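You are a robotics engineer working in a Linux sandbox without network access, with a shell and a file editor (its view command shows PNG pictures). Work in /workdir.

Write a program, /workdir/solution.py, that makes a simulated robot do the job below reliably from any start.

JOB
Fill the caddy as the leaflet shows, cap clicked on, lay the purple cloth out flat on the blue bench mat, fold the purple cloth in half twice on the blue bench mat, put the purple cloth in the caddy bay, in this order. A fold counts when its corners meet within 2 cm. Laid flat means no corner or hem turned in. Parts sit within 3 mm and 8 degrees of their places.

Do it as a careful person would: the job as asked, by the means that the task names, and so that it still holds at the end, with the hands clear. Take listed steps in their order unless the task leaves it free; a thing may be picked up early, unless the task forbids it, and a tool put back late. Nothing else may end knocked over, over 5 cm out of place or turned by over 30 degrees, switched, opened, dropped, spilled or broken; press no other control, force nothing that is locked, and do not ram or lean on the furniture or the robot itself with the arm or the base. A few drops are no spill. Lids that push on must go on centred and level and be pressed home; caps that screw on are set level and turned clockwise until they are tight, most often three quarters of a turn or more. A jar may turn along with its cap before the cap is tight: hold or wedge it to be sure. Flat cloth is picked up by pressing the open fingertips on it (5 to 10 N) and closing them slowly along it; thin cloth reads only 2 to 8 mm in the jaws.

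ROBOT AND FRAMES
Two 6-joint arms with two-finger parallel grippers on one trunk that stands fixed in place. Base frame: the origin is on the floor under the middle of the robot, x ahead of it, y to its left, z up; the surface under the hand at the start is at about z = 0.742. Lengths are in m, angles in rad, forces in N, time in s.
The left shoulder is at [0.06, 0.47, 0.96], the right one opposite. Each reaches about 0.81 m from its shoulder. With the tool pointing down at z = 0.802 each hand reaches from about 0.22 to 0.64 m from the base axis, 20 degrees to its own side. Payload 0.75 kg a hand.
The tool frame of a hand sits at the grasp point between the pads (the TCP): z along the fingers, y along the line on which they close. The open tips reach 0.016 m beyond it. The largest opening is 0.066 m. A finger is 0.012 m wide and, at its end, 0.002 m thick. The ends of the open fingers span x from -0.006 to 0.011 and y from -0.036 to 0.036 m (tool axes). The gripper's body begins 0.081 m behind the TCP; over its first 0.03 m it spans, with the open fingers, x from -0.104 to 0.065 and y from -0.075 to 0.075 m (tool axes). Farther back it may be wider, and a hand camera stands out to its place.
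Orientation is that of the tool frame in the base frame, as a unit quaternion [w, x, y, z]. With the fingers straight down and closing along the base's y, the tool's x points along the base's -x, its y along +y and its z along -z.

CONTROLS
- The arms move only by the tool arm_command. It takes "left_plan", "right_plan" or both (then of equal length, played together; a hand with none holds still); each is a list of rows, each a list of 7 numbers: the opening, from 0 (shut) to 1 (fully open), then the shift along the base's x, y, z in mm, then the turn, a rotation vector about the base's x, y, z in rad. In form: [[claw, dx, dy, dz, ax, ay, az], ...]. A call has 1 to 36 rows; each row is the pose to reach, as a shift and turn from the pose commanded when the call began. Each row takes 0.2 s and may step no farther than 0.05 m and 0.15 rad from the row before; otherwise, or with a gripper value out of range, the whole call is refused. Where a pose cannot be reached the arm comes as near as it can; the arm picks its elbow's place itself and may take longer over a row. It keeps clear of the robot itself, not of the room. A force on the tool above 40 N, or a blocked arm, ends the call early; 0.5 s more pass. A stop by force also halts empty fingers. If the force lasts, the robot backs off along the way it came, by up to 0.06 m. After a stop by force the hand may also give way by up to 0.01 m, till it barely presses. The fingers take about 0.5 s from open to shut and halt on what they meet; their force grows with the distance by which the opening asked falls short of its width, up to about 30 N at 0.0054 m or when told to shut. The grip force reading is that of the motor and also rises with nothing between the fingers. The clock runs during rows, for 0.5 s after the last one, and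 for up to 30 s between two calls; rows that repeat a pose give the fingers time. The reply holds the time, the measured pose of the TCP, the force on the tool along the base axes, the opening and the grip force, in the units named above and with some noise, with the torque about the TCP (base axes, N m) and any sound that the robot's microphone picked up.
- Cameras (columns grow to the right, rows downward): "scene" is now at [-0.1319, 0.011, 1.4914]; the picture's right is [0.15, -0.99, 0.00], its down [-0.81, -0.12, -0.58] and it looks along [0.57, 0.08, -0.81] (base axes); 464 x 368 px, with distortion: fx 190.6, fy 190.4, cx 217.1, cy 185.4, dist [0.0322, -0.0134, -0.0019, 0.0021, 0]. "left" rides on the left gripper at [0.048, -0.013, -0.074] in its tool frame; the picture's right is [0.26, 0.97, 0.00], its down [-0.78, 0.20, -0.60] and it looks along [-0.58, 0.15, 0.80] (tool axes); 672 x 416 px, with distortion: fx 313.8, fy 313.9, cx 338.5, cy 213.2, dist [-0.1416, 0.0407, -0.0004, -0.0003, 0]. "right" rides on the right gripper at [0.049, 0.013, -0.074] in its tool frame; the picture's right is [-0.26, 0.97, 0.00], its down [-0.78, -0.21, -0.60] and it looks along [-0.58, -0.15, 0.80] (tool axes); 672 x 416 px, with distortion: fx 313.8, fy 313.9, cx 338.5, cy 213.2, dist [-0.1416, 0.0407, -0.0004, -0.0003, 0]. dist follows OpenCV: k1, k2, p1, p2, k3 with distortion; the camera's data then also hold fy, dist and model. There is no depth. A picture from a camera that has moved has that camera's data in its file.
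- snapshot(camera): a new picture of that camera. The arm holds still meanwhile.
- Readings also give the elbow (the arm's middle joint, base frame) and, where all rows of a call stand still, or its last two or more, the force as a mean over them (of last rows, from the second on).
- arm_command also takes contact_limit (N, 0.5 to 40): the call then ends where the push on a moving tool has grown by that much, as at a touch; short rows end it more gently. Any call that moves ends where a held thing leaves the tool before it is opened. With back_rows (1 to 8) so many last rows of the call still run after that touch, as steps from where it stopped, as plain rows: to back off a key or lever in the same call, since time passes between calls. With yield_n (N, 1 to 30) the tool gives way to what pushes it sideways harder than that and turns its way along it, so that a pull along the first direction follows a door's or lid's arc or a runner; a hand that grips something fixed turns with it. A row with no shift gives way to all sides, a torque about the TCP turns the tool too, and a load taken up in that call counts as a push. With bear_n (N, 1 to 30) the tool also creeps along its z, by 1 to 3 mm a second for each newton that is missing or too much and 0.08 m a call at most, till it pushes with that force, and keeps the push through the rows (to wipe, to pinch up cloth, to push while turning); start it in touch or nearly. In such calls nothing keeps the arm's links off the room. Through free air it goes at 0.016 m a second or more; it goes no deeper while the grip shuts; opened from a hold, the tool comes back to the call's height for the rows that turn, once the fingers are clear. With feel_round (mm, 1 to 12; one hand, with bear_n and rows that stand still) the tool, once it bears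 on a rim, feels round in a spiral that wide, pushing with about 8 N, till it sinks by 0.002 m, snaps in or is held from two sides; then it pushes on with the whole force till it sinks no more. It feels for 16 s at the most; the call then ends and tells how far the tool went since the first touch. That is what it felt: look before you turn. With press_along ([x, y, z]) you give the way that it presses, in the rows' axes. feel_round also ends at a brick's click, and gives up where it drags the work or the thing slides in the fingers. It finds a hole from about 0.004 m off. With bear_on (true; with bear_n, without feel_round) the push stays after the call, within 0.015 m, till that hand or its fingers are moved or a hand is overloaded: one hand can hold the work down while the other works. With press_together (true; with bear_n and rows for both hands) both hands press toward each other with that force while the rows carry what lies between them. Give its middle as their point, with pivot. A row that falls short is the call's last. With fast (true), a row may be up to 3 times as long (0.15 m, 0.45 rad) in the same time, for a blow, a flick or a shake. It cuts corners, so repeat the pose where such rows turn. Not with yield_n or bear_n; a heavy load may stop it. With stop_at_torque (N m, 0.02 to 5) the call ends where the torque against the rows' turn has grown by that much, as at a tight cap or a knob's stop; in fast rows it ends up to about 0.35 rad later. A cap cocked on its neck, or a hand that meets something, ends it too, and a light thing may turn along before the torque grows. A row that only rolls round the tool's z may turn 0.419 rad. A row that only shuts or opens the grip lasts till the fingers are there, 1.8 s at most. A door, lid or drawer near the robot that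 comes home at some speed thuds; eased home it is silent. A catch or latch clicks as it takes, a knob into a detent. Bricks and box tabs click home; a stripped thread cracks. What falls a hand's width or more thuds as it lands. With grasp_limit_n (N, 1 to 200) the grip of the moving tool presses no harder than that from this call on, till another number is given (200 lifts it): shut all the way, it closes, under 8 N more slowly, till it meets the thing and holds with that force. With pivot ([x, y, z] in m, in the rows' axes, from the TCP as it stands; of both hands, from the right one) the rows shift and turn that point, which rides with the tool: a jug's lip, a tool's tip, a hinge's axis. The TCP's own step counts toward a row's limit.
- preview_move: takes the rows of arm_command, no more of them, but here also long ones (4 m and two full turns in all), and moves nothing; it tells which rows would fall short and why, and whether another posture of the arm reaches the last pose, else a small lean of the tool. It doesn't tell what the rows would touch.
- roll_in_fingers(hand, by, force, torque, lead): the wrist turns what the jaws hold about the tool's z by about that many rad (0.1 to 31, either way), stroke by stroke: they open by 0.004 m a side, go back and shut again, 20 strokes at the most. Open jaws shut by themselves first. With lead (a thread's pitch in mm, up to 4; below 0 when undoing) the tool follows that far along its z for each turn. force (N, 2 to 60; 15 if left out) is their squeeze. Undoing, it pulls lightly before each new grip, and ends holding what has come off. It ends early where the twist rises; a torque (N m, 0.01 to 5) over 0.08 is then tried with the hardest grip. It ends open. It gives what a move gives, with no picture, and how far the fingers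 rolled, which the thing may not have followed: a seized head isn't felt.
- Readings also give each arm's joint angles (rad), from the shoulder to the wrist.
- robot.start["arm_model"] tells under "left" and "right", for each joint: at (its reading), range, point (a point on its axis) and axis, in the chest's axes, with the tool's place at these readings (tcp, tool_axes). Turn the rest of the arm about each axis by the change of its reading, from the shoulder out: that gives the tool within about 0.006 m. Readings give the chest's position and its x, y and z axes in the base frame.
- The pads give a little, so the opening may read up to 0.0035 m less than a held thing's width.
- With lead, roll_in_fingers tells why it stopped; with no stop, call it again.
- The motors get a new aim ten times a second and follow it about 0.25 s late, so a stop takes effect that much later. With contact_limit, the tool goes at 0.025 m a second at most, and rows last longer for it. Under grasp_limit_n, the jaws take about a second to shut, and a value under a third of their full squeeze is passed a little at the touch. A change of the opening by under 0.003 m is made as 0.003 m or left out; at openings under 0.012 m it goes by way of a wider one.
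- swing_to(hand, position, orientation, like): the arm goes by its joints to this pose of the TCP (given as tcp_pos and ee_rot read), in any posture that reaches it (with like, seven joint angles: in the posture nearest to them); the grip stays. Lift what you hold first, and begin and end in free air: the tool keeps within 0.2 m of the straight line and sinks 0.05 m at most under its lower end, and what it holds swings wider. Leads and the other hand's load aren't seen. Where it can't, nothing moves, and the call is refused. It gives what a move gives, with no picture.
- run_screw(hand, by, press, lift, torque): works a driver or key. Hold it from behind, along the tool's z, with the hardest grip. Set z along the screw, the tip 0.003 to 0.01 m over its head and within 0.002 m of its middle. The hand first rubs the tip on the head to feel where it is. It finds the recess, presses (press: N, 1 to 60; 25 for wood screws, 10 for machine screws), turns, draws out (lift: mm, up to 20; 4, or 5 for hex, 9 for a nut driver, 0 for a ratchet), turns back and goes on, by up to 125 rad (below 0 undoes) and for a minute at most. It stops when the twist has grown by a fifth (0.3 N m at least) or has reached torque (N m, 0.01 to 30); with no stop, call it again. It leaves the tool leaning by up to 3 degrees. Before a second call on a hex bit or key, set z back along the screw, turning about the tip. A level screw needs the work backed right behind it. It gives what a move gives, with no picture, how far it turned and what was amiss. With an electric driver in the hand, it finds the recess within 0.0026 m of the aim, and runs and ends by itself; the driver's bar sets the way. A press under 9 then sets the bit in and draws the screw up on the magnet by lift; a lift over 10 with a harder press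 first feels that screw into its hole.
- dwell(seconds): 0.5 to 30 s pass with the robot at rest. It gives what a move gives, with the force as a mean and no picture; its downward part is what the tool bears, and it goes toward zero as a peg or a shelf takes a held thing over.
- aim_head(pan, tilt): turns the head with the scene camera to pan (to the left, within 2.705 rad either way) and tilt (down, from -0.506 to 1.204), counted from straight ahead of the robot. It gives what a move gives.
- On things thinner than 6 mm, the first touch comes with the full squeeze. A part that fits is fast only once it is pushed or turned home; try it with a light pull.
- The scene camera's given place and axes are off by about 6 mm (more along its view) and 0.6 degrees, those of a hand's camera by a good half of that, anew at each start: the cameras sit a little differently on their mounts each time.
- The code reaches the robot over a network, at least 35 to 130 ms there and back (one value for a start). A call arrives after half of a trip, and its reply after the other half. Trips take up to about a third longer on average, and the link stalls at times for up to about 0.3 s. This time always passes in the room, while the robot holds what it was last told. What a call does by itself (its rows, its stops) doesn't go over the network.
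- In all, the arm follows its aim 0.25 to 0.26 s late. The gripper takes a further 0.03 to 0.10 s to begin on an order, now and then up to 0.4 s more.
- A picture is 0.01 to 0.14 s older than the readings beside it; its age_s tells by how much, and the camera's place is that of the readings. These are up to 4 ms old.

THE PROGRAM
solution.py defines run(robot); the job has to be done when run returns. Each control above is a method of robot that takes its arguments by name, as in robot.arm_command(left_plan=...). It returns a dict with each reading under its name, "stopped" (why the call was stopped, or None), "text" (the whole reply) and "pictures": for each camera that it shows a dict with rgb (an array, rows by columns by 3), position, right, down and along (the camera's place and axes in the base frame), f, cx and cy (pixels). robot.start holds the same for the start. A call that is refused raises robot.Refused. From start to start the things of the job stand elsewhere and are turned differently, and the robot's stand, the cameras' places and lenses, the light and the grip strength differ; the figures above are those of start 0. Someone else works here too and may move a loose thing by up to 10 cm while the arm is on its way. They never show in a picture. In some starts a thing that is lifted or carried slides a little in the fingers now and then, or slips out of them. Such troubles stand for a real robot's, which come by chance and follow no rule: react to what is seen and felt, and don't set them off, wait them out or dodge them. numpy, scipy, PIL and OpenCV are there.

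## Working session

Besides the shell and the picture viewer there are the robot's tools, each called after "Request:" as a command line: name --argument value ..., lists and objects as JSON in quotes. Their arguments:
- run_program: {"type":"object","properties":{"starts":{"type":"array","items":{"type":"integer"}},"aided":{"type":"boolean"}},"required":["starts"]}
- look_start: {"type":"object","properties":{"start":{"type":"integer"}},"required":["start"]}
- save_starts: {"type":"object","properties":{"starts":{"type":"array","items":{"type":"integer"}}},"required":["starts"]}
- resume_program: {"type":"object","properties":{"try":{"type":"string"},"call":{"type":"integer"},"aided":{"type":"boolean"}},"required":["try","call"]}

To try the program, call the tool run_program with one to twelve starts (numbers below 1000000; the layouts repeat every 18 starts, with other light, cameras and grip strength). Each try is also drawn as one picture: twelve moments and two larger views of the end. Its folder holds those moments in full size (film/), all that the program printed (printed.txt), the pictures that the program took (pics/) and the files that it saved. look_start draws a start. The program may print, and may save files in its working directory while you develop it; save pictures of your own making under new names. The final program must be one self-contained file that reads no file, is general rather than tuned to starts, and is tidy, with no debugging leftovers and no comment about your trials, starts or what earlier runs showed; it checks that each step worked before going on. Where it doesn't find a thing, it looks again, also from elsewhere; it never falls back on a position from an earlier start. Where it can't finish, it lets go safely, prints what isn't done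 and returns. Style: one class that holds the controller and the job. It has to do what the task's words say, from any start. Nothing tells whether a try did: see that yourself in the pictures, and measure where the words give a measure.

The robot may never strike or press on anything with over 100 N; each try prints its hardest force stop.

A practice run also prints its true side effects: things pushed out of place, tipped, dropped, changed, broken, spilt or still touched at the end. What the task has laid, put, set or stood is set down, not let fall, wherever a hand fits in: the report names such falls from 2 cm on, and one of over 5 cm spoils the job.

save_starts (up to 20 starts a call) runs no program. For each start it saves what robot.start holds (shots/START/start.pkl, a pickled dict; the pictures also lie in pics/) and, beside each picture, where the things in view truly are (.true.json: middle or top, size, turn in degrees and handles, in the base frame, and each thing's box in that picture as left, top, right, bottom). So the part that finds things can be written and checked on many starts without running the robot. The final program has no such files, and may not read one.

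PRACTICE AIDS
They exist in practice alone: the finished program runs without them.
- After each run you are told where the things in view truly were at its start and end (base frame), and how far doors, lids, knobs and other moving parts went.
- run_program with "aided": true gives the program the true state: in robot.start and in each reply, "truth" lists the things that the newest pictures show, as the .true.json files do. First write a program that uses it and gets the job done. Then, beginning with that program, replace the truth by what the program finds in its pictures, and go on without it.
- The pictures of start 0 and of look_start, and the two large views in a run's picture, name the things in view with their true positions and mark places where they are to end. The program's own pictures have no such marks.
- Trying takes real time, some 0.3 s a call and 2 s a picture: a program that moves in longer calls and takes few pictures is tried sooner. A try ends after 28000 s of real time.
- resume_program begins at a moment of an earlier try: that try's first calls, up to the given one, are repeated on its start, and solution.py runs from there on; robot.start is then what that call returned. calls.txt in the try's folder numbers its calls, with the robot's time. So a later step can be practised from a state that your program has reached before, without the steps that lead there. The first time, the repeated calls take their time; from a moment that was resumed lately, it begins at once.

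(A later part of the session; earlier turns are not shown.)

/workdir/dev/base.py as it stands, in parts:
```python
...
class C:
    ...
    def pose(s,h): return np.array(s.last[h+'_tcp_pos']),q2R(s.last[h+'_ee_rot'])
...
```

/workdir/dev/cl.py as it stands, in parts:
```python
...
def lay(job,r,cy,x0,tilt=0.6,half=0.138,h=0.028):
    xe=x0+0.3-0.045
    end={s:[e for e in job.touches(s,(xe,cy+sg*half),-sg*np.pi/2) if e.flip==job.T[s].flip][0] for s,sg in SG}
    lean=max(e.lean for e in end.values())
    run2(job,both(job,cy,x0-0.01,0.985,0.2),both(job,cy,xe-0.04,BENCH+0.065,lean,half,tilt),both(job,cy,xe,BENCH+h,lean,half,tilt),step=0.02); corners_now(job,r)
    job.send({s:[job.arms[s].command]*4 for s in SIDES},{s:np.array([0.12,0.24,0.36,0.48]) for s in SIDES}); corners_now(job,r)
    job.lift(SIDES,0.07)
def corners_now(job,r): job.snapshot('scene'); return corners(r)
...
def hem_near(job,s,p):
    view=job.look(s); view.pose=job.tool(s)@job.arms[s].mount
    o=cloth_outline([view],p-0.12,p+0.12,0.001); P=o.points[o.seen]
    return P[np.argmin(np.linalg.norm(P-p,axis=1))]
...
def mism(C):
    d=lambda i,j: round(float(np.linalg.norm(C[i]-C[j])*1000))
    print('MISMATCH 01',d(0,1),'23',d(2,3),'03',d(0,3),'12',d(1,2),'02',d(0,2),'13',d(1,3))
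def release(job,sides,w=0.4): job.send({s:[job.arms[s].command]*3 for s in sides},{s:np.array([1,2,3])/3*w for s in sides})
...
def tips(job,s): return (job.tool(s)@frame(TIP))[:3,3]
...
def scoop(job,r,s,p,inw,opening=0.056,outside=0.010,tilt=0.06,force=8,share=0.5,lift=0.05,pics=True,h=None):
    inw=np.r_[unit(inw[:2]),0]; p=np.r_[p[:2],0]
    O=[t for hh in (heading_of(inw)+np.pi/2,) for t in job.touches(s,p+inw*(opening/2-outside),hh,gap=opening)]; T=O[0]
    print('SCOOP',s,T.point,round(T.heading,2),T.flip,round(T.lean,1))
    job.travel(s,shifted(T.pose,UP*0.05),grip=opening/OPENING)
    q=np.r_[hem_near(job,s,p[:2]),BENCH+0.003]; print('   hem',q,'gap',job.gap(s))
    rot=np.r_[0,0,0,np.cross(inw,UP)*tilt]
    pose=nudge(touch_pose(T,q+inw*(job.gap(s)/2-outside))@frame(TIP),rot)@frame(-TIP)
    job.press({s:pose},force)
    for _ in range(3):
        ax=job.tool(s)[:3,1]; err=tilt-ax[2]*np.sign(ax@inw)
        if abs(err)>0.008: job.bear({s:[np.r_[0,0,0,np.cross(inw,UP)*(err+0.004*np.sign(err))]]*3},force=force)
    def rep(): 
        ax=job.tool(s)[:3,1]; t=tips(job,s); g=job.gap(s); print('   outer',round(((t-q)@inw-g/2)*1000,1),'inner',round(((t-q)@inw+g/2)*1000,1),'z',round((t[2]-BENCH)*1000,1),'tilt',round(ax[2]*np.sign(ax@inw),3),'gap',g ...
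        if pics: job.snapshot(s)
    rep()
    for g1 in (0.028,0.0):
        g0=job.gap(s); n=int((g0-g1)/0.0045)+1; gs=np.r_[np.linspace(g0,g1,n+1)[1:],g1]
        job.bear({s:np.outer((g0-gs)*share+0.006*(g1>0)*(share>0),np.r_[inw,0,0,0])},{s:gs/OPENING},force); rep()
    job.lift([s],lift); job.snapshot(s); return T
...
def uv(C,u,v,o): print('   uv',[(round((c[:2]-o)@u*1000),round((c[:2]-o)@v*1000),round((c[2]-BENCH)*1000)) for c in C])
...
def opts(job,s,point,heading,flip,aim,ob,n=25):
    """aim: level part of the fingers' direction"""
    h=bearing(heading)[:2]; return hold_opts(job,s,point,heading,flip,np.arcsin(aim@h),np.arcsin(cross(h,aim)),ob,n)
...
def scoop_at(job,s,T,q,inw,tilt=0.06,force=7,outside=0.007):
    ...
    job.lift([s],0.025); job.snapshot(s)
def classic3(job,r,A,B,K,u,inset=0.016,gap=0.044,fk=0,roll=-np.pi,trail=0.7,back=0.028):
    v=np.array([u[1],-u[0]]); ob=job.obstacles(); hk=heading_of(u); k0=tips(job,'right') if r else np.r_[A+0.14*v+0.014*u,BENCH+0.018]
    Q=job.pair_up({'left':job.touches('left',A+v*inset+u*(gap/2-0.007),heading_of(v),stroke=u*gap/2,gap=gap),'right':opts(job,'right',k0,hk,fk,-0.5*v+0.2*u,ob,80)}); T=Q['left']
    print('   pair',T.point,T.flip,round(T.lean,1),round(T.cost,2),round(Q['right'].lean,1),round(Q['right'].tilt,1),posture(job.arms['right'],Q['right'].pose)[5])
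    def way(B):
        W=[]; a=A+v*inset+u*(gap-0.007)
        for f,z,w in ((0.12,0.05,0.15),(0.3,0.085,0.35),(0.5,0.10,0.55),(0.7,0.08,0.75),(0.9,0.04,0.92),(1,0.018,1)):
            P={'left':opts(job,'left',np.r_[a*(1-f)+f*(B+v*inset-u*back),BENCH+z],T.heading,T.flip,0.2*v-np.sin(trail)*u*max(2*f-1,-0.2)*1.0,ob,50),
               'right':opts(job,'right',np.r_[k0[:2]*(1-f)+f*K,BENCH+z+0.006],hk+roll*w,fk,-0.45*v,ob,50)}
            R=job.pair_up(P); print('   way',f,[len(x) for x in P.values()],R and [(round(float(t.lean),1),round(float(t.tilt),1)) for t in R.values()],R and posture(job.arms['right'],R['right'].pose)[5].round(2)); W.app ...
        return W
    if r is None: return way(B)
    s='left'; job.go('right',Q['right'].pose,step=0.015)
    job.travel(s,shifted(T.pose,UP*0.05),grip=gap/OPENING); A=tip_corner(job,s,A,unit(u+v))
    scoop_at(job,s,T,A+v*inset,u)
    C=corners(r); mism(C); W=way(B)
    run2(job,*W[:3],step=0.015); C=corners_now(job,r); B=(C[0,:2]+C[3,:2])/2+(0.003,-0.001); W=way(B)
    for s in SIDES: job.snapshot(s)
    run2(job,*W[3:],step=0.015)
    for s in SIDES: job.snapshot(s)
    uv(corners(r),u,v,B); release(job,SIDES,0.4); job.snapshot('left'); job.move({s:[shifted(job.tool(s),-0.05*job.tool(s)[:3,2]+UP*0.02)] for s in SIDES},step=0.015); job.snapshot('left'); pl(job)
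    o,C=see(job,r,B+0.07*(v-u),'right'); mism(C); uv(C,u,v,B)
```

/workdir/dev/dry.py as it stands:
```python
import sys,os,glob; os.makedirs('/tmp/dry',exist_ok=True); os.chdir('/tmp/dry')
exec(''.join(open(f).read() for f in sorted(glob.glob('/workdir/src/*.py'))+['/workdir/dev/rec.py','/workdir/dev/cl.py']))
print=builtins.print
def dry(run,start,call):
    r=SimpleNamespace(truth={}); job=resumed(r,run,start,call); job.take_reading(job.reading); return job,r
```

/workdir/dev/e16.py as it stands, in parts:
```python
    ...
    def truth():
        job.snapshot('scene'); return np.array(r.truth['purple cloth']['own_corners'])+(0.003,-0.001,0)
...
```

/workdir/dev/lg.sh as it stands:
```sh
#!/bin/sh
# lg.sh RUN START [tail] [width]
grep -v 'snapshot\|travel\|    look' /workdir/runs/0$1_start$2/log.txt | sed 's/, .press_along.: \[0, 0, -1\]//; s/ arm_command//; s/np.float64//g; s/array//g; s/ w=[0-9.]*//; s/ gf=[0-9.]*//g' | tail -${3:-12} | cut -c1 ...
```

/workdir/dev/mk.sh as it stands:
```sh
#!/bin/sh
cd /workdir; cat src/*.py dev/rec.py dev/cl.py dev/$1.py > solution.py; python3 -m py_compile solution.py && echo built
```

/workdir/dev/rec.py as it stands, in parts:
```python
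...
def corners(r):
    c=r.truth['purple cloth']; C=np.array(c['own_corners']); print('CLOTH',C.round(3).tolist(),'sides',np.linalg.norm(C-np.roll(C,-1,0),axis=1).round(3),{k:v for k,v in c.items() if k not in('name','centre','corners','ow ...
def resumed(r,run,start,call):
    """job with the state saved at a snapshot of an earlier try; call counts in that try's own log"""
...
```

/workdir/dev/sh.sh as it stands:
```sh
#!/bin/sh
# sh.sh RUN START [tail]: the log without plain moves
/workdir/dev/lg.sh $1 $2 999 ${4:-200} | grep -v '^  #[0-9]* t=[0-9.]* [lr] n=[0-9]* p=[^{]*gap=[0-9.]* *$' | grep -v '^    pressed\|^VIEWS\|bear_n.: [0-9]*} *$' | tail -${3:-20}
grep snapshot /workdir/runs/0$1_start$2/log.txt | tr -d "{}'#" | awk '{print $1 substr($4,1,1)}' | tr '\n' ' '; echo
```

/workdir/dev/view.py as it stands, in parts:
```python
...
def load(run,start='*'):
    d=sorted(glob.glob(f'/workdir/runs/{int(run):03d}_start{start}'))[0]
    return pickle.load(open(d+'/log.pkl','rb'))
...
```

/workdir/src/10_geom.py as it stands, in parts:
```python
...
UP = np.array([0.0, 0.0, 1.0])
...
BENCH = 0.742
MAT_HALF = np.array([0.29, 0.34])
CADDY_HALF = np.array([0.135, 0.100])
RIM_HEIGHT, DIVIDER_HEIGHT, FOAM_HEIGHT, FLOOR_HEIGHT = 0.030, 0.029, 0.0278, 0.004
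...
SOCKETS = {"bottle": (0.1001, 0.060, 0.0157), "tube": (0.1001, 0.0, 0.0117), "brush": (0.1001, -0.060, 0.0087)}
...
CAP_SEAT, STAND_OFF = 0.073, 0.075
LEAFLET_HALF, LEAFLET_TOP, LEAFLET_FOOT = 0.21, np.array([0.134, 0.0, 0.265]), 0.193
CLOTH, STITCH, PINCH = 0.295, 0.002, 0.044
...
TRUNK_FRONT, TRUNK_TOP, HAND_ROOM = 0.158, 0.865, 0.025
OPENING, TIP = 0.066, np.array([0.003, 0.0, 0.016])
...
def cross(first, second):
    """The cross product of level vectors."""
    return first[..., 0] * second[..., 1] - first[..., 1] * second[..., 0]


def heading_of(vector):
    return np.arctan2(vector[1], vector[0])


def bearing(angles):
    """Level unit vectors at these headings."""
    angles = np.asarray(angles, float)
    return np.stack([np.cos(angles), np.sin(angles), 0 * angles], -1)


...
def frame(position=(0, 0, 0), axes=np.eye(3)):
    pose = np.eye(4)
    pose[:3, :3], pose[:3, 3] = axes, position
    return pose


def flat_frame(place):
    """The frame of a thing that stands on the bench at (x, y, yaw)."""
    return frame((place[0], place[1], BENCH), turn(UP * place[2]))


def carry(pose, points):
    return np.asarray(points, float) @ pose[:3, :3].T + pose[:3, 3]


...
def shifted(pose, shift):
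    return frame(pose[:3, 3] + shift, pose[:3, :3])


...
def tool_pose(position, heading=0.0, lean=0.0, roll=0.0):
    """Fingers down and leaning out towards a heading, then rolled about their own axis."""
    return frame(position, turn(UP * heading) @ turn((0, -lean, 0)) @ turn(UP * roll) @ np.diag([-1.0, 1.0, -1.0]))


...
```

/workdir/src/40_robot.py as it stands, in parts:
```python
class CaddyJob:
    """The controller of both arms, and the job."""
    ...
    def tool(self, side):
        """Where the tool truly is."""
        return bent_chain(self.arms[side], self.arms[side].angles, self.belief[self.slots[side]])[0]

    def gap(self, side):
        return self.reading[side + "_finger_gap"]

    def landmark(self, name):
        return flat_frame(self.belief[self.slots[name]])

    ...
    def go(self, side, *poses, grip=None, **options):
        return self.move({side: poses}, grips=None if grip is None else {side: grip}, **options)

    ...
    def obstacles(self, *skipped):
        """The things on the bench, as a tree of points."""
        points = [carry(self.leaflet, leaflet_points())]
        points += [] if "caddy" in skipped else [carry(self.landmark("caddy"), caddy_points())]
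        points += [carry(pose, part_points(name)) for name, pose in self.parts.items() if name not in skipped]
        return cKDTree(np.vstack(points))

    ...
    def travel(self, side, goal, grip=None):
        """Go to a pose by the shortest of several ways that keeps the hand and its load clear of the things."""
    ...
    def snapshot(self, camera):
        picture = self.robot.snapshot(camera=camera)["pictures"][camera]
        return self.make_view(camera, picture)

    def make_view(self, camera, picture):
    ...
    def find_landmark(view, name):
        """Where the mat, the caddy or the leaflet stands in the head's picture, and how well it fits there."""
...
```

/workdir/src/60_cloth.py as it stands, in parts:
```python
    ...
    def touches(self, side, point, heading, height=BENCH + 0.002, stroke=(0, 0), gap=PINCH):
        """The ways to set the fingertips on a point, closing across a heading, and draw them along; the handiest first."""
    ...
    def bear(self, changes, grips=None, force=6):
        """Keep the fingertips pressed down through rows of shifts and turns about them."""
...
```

```bash
cd /workdir; grep -v "^  #" runs/062_start1/log.txt | cut -c1-400
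```

```text
0 0 -0.3: 99.000 other mod 0.198 | 0: 99.000 other mod 0.222 | 0.2: 0.242 body mod 0.242 | 0.45: 0.270 body mod 0.266
0 -0.4 -0.3: 0.330 other mod 0.214 | 0: 0.218 body mod 0.242 | 0.2: 0.238 body mod 0.266 | 0.45: 0.266 body mod 0.290
0 -0.8 -0.3: 1.000 other mod 0.234 | 0: 0.230 body mod 0.254 | 0.2: 0.238 body mod 0.270 | 0.45: 0.258 body mod 0.290
0 -1.2 -0.3: 1.000 other mod 0.238 | 0: 0.234 body mod 0.250 | 0.2: 0.238 body mod 0.258 | 0.45: 0.254 body mod 0.270
0 -1.57 -0.3: 1.000 other mod 0.234 | 0: 0.230 body mod 0.234 | 0.2: 0.230 body mod 0.234 | 0.45: 0.242 body mod 0.234
1 0 -0.3: 0.330 other mod 0.206 | 0: 0.198 body mod 0.262 | 0.2: 0.210 body mod 0.286 | 0.45: 0.330 body mod 0.306
1 -0.4 -0.3: 0.330 other mod 0.230 | 0: 0.218 body mod 0.286 | 0.2: 0.230 body mod 0.306 | 0.45: 0.330 body mod 0.326
1 -0.8 -0.3: 1.000 other mod 0.246 | 0: 0.330 other mod 0.286 | 0.2: 0.330 other mod 0.302 | 0.45: 0.330 other mod 0.318
1 -1.2 -0.3: 1.000 other mod 0.246 | 0: 0.286 other mod 0.266 | 0.2: 0.278 other mod 0.274 | 0.45: 0.262 other mod 0.282
1 -1.57 -0.3: 0.330 other mod 0.234 | 0: 0.230 body mod 0.234 | 0.2: 0.230 body mod 0.234 | 0.45: 0.246 body mod 0.234
left hand would fall short: row 23, 24, 25, 26, 27, 28, 29, 30, 31, 32, 33, 34, 35 (row 23: the arm would meet the robot's body; short by 0.004 m and 0.0 rad; no clear posture reaches the last pose from here)
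```

```bash
cd /workdir/dev; cat > geo.py <<'E'
exec(open('/workdir/dev/dry.py').read())
import json
def layouts():
    if os.path.exists('/workdir/dev/lay.pkl'): return pickle.load(open('/workdir/dev/lay.pkl','rb'))
    out=[]
    for s in range(18):
        st=pickle.load(open(f'/workdir/shots/{s}/start.pkl','rb')); job=CaddyJob(SimpleNamespace(start=st))
        T={t['name']:t for f in glob.glob(f'/workdir/shots/{s}/pics/*.true.json') for t in json.load(open(f))['things']}
        L,q=job.find_landmark(job.make_view('scene',st['pictures']['scene']),'leaflet'); m=T['blue bench mat']['top'][:2]
        print(s,m,L.round(3),round(q,2),T.get('leaflet',{}).get('centre')); out.append((np.array(m),L))
    pickle.dump(out,open('/workdir/dev/lay.pkl','wb')); return out
def jobfor(s):
    m,L=layouts()[s]; job=CaddyJob(SimpleNamespace(start=pickle.load(open(f'/workdir/shots/{s}/start.pkl','rb'))))
    job.belief[30:]=np.r_[m,0,m+(-0.12,-0.185),0]; job.leaflet=flat_frame(L)
    for n,(x,y,_) in SOCKETS.items(): job.parts[n]=job.landmark('caddy')@frame((x,y,FLOOR_HEIGHT))
    job.parts['cap']=job.parts['bottle']@frame(UP*CAP_SEAT); return job
E
python3 -c "
exec(open('geo.py').read()); layouts()"
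```

```text
0 [0.555, -0.1] [ 0.712 -0.069  0.013] 0.5 None
1 [0.455, -0.15] [ 0.586 -0.011 -0.136] 0.51 None
2 [0.455, -0.15] [ 0.57  -0.058 -0.263] 0.47 [0.657, -0.084, 0.875]
3 [0.505, -0.2] [ 0.643 -0.159 -0.046] 0.4 None
4 [0.455, -0.15] [ 0.559 -0.008  0.012] 0.49 [0.646, -0.018, 0.875]
5 [0.555, -0.25] [ 0.684 -0.274 -0.031] 0.51 None
6 [0.455, -0.25] [ 0.572 -0.075 -0.162] 0.43 [0.649, -0.087, 0.875]
7 [0.455, -0.15] [ 0.597 -0.069 -0.024] 0.47 [0.688, -0.062, 0.875]
8 [0.455, -0.2] [ 0.599 -0.154  0.014] 0.39 [0.678, -0.149, 0.875]
9 [0.455, -0.15] [ 0.635 -0.137 -0.045] 0.49 [0.72, -0.133, 0.875]
10 [0.555, -0.15] [ 0.706 -0.069  0.14 ] 0.26 None
11 [0.555, -0.1] [ 0.717 -0.101  0.006] 0.43 None
12 [0.455, -0.1] [ 0.617 -0.038 -0.056] 0.43 None
13 [0.455, -0.25] [ 0.556 -0.136 -0.098] 0.45 [0.637, -0.143, 0.875]
14 [0.455, -0.15] [ 0.485 -0.002  0.061] 0.41 [0.581, -0.005, 0.875]
15 [0.455, -0.15] [ 0.563  0.016 -0.232] 0.44 None
16 [0.555, -0.1] [ 0.819 -0.218 -0.   ] 0.19 [0.744, 0.037, 0.875]
17 [0.505, -0.2] [ 0.651 -0.164  0.006] 0.57 [0.742, -0.181, 0.875]
```

```bash
cd /workdir/dev; cat > g1.py <<'E'
exec(open('/workdir/dev/geo.py').read())
L=layouts(); L[16]=(L[16][0],np.array([0.65,0.059,-0.227])); pickle.dump(L,open('/workdir/dev/lay.pkl','wb'))
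def plan(job,only=None):
    m,a,x,y=(g.ravel() for g in np.meshgrid((1,-1) if only is None else only,np.arange(0.1,1.58,0.05),np.arange(0.2,0.4,0.005),np.arange(-0.2,0.2,0.005)))
    u,v=np.c_[np.sin(a),m*np.cos(a)],np.c_[np.cos(a),-m*np.sin(a)]; h=CLOTH/2
    at=lambda i,j: np.c_[x,y]+i*u+j*v
    sh=np.c_[0.06+0*m,0.47*m]; n=lambda p: np.linalg.norm(p,axis=1)
    def loc(pose,p): return (p-pose[:2,3])@pose[:2,:2]
    def out(p,half): d=np.abs(p)-half; return np.where(d.max(1)>0,n(np.maximum(d,0)),d.max(1))
    mat=lambda p: -out(loc(job.landmark('mat'),p),MAT_HALF)
    cad=lambda p: out(loc(job.landmark('caddy'),p),CADDY_HALF)
    leaf=lambda p: out(loc(job.leaflet,p)-(0.1,0),(0.1,LEAFLET_HALF))
    G={'S':0.585-n(at(0.015,0.016)-sh),'plat':x-0.215,'K':0.725-n(at(2*h-0.022,h-0.005)-sh*(1,-1)),'leafK':leaf(at(2*h,h))-0.005,'leafS':leaf(at(2*h+0.06,0.07))-0.0,
       'packet':np.min([mat(at(i,j)) for i in (h,2*h) for j in (0,h)],0)+0.005,'sheet':np.min([mat(at(0,j)) for j in (0,h)],0)+0.03,
       'caddy':np.min([cad(at(i,h)) for i in (0,h/2,h)],0)-0.025,'bottle':n(at(0,h+0.07)-job.parts['bottle'][:2,3])-0.09}
    S=np.array(list(G.values())); k=np.argmax(-np.exp(-S/0.008).sum(0))
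    return m[k],round(a[k],2),round(x[k],3),round(y[k],3),{g:int(S[i,k]*1000) for i,g in enumerate(G) if S[i,k]<0.03}
if __name__=='__main__':
  for s in range(18):
    job=jobfor(s); print(s,job.belief[30:32],*plan(job,(1,)),'|',*plan(job,(-1,)))
E
python3 g1.py | tr -d "'"
```

```text
0 [ 0.555 -0.1  ] 1 1.55 0.295 0.065 {} | -1 1.55 0.295 -0.055 {}
1 [ 0.455 -0.15 ] 1 1.0 0.235 0.0 {plat: 20, leafK: 24} | -1 0.75 0.235 0.05 {S: 29, plat: 20, K: 25, leafK: 29}
2 [ 0.455 -0.15 ] 1 1.0 0.235 0.0 {plat: 20, leafK: 26} | -1 1.55 0.235 0.02 {plat: 20, leafS: 16}
3 [ 0.505 -0.2  ] 1 1.55 0.255 0.075 {} | -1 1.55 0.255 -0.065 {}
4 [ 0.455 -0.15 ] 1 0.8 0.225 -0.03 {plat: 10, K: 24, leafK: 13, leafS: 28, packet: 19, bottle: 16} | -1 0.65 0.235 0.06 {S: 21, plat: 20, K: 18, leafK: 23}
5 [ 0.555 -0.25 ] 1 1.55 0.29 0.03 {} | -1 1.55 0.285 -0.105 {}
6 [ 0.455 -0.25 ] 1 1.1 0.225 -0.055 {S: 21, plat: 10, leafK: 15, leafS: 18, packet: 16} | -1 1.55 0.22 -0.07 {plat: 5, leafS: 6, packet: 20}
7 [ 0.455 -0.15 ] 1 1.0 0.235 -0.005 {plat: 20, bottle: 29} | -1 0.85 0.24 0.04 {plat: 25}
8 [ 0.455 -0.2  ] 1 1.05 0.24 -0.03 {plat: 25, leafK: 22, packet: 28} | -1 0.9 0.24 0.025 {plat: 25, K: 27, leafK: 29, sheet: 29}
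9 [ 0.455 -0.15 ] 1 1.55 0.25 0.125 {} | -1 1.55 0.25 -0.015 {}
10 [ 0.555 -0.15 ] 1 1.55 0.29 0.03 {} | -1 1.55 0.29 -0.09 {}
11 [ 0.555 -0.1  ] 1 1.55 0.295 0.07 {} | -1 1.55 0.3 -0.055 {}
12 [ 0.455 -0.1  ] 1 1.55 0.24 0.165 {plat: 25, leafS: 28} | -1 0.95 0.245 0.03 {}
13 [ 0.455 -0.25 ] 1 1.05 0.22 -0.065 {S: 14, plat: 5, leafK: 10, leafS: 11, packet: 13} | -1 0.85 0.22 -0.005 {plat: 5, K: 9, leafK: 16, leafS: 18, sheet: 14}
14 [ 0.455 -0.15 ] 1 0.3 0.225 -0.09 {S: 4, plat: 10, K: 14, leafK: 17, packet: 3} | -1 1.55 0.395 -0.035 {S: 14, K: 11, leafK: 9}
15 [ 0.455 -0.15 ] 1 0.85 0.23 -0.02 {plat: 15, K: 22, leafK: 19, packet: 20, bottle: 20} | -1 0.55 0.23 0.07 {S: 16, plat: 15, K: 17, leafK: 19}
16 [ 0.555 -0.1  ] 1 1.55 0.265 0.15 {} | -1 1.55 0.265 0.01 {}
17 [ 0.505 -0.2  ] 1 1.55 0.255 0.025 {} | -1 1.55 0.255 -0.11 {}
```

```bash
cd /workdir; python3 - <<'E'
s=open('dev/cl.py').read()
old=s[s.index("    for _ in range(3):\n        g0=job.gap(s); n=int(g0/0.0045)+1; gs=np.r_[np.linspace(g0,0,n+1)[1:],0]\n        if job.bear({s:np.outer((g0-gs)*0.5+0.003"):s.index("def classic3")]
s=s.replace(old,"""    inner=lambda: tips(job,s)@inw+job.gap(s)/2
    anchor=inner(); lead=0.010; log=[]
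    for _ in range(12):
        g0=job.gap(s); g1=g0-0.007 if g0>0.019 else 0.0; gs=np.array([g0,(g0+g1)/2,g1,g1])
        ok=job.bear({s:np.outer(lead+(g0-gs)/2,np.r_[inw,0,0,0])},{s:gs/OPENING},force)
        slip=anchor-inner(); lead=slip*(1.2 if slip>0 else 0.7)+(0 if ok else 0.010); log.append((round(job.gap(s)*1000),round(slip*1000,1),round(float(np.array(job.reading[s+'_contact_force'])@inw),1),ok))
        if ok and g1==0: break
    print('   slips',log)
    job.go(s,shifted(job.tool(s),UP*0.025+inw*0.008),step=0.015); job.snapshot(s)
""")
s+='''
def carry_in(job,r,p,inw,s='right',opening=0.066,way=1):
    T=job.touches(s,p+inw*(opening/2-0.007),heading_of(inw)+np.pi/2,stroke=inw*opening/2,gap=opening)[0]; print('   T',T.point,T.flip,round(T.lean,1),round(T.cost,2))
    job.travel(s,shifted(T.pose,UP*0.05),grip=opening/OPENING); q=hem_near(job,s,p)
    scoop_at(job,s,T,q,inw,force=6); mism(corners(r)); print('gap',job.gap(s)); job.Tc=T; rim_lay(job,r,T,inw,way)
def rim_lay(job,r,T,inw,way=1,s='right'):
    bay=carry(job.landmark('caddy'),(-0.034,0,0.0)); ob=job.obstacles(); rot=np.arctan2(cross(inw,np.array([0,way])),inw@(0,way)); print('rot',rot)
    def P(p,z,w,trail=0.0): return opts(job,s,np.r_[p[:2],BENCH+z],T.heading+w*rot,T.flip,np.array([0,np.sin(trail)]),ob,1)[0].pose
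    t=tips(job,s); a=bay+(0,0.16,0)
    job.go(s,P(t+np.r_[inw,0]*0.01,0.13,0),P((t+a)/2,0.13,0.5),P(a,0.125,1),step=0.015); mism(corners_now(job,r)); job.snapshot(s)
    job.go(s,P(bay+(0,0.13,0),0.09,1,0.2),P(bay+(0,0.08,0),0.065,1,0.5),P(bay+(0,0.03,0),0.055,1,0.6),step=0.015); mism(corners_now(job,r))
    e=-0.03 if way>0 else -0.02
    job.go(s,P(bay+(0,e+0.015,0),0.035,1,0.6),P(bay+(0,e,0),0.018,1,0.6),step=0.015); mism(corners_now(job,r)); job.snapshot(s)
    release(job,[s],0.4); job.go(s,shifted(job.tool(s),-0.06*job.tool(s)[:3,2]+UP*0.02),step=0.015)
    job.travel(s,tool_pose(bay+(0.0,0,0.24),0,-0.1),grip=1.0); job.snapshot(s); C=corners(r); mism(C); uv(C,np.array([0,1]),np.array([1,0]),bay[:2])
'''
open('dev/cl.py','w').write(s)
E
cat > dev/e38.py <<'E'
HAND_ROOM=0.008; TRUNK_FRONT=0.148
def main(r):
    job=resumed(r,59,1,4); psi=-0.9; M=np.array([0.455,-0.07]); v=bearing(psi)[:2]; u=np.array([-v[1],v[0]])
    C=corners(r); off=np.array([0.003,-0.001])
    classic3(job,r,(C[1,:2]+C[2,:2])/2+off,(C[0,:2]+C[3,:2])/2+off,M+0.122*u-0.005*v,u)
    c=np.array(r.truth['purple cloth']['centre'][:2])+off
    carry_in(job,r,c+0.074*v,-v,way=1)
E
dev/mk.sh e38
```

```text
built
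```

Request:
resume_program --try "059_start1" --call 101 --aided true

```text
start 1: the program ran to its end; ended at 302 s after 56 calls; force stops 0; side effects: none; picture: runs/063_start1/film.png
truly, at the start (base frame, m): screen cleaner bottle middle [0.648, -0.327, 0.791], turned -80.0 degrees; swab tube middle [0.531, -0.343, 0.784], turned -100.0 degrees; dust brush middle [0.499, -0.453, 0.793], turned -108.0 degrees; spray cap middle [0.611, -0.434, 0.756], turned 99.0 degrees; purple cloth middle [0.441, 0.315, 0.755], its own corners [[0.45, 0.382, 0.748], [0.411, 0.316, 0.741], [0.44, 0.197, 0.741], [0.53, 0.372, 0.741]], 24% lying open; blue bench mat top [0.455, -0.15, 0.742], turned -90.0 degrees; caddy bay top [0.301, -0.335, 0.746], turned -90.0 degrees; cleaning caddy middle [0.335, -0.335, 0.757], turned -90.0 degrees; slim battery middle [0.53, -0.665, 0.756], turned -90.0 degrees
truly, at the end (base frame, m): screen cleaner bottle middle [0.648, -0.327, 0.791], turned -80.0 degrees; swab tube middle [0.531, -0.343, 0.784], turned -100.0 degrees; dust brush middle [0.499, -0.453, 0.793], turned -108.0 degrees; spray cap middle [0.611, -0.434, 0.756], turned 99.0 degrees; purple cloth middle [0.289, -0.325, 0.752], its own corners [[0.334, -0.239, 0.766], [0.352, -0.254, 0.748], [0.355, -0.253, 0.748], [0.322, -0.239, 0.76]], 27% lying open; blue bench mat top [0.455, -0.15, 0.742], turned -90.0 degrees; caddy bay top [0.301, -0.335, 0.746], turned -90.0 degrees; cleaning caddy middle [0.335, -0.335, 0.757], turned -90.0 degrees; red scrap tray middle [0.38, 0.57, 0.754], turned -90.0 degrees; grey bumper middle [0.314, 0.795, 0.771], turned -90.0 degrees; phone bezel middle [0.38, 0.795, 0.77], turned -90.0 degrees; cracked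 display middle [0.38, 0.795, 0.768], turned -90.0 degrees; rugged phone body middle [0.38, 0.795, 0.763], turned -90.0 degrees
```

```bash
cd /workdir; dev/sh.sh 63 1 34 | grep -v "way\|^CLOTH" | cut -c1-220
```

```text
   uv [(-1, -8, 2), (-32, 6, 27), (-60, 25, 5), (-3, 2, 1)]
MISMATCH 01 18 23 61 03 10 12 56 02 66 13 14
   uv [(-1, -8, 3), (-6, 6, 14), (-59, 24, 5), (-3, 2, 1)]
   T [ 0.4968 -0.0086  0.744 ] 1 -0.3 0.23
   outer -4.5 side 2.1
  #41 t=279.4 r n=4 p=[0.4854, 0.0037, 0.7629] F=[0.5, -0.2, 2.7] gap=0.0148 {'bear_n': 6} stopped in row 4 (right hand): the held thing left the tool; the commanded pose is now the measured one
   slips [(59, (6.1), -3.4, True), (52, (2.4), -3.3, True), (44, (-1.3), -3.7, True), (37, (-4.3), -3.0, True), (30, (-4.2), -2.7, True), (22, (-3.6), -1.7, True), (15, (2.3), -0.5, False), (3, (-1.1)
MISMATCH 01 18 23 59 03 14 12 57 02 65 13 13
gap 0.0031
rot -0.6707963267948965
MISMATCH 01 24 23 26 03 10 12 5 02 26 13 27
MISMATCH 01 31 23 39 03 13 12 5 02 34 13 35
MISMATCH 01 30 23 38 03 13 12 4 02 31 13 36
MISMATCH 01 30 23 38 03 13 12 3 02 31 13 36
   uv [(96, 29, 24), (81, 47, 6), (82, 50, 6), (96, 17, 18)]
3l 6l 13l 15s 16l 17r 19l 20r 22l 24l 27r 29r 31r 34r 44r 46s 47r 49s 51s 52r 56r 
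```

```bash
cd /workdir; ls; ls src dev; wc -l src/*.py dev/cl.py dev/rec.py; cat dev/mk.sh dev/sh.sh
```

```text
__pycache__
dev
log.txt
pics
runs
shots
solution.py
src
start0
dev:
ba1.py
ba2.py
base.py
bav.pkl
c1.py
c2.py
c3.py
c4.py
cal1.py
cal2.py
cal3.py
cal4.py
cal5.py
cal6.py
cl.py
col1.py
dry.py
e1.py
e10.py
e11.py
e12.py
e13.py
e14.py
e15.py
e16.py
e17.py
e18.py
e19.py
e2.py
e20.py
e21.py
e22.py
e23.py
e24.py
e25.py
e26.py
e27.py
e28.py
e29.py
e3.py
e30.py
e31.py
e32.py
e33.py
e34.py
e35.py
e36.py
e37.py
e38.py
e4.py
e5.py
e6.py
e7.py
e8.py
e9.py
finger.pkl
fr1.py
g1.py
geo.py
id1.py
id2.py
kin.py
lay.pkl
lay.py
lg.sh
mk.sh
off.py
poses.pkl
pv.pkl
rec.py
sh.sh
t1.py
t2.py
t3.py
t4.py
t5.py
t6.py
t7.py
t8.py
v2.py
v3.py
view.py
z.py

src:
10_geom.py
20_vision.py
30_cloth_vision.py
40_robot.py
50_parts.py
60_cloth.py
  231 src/10_geom.py
  264 src/20_vision.py
   58 src/30_cloth_vision.py
  314 src/40_robot.py
  181 src/50_parts.py
  126 src/60_cloth.py
  405 dev/cl.py
   68 dev/rec.py
 1647 total
#!/bin/sh
cd /workdir; cat src/*.py dev/rec.py dev/cl.py dev/$1.py > solution.py; python3 -m py_compile solution.py && echo built
#!/bin/sh
# sh.sh RUN START [tail]: the log without plain moves
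/workdir/dev/lg.sh $1 $2 999 ${4:-200} | grep -v '^  #[0-9]* t=[0-9.]* [lr] n=[0-9]* p=[^{]*gap=[0-9.]* *$' | grep -v '^    pressed\|^VIEWS\|bear_n.: [0-9]*} *$' | tail -${3:-20}
grep snapshot /workdir/runs/0$1_start$2/log.txt | tr -d "{}'#" | awk '{print $1 substr($4,1,1)}' | tr '\n' ' '; echo
```

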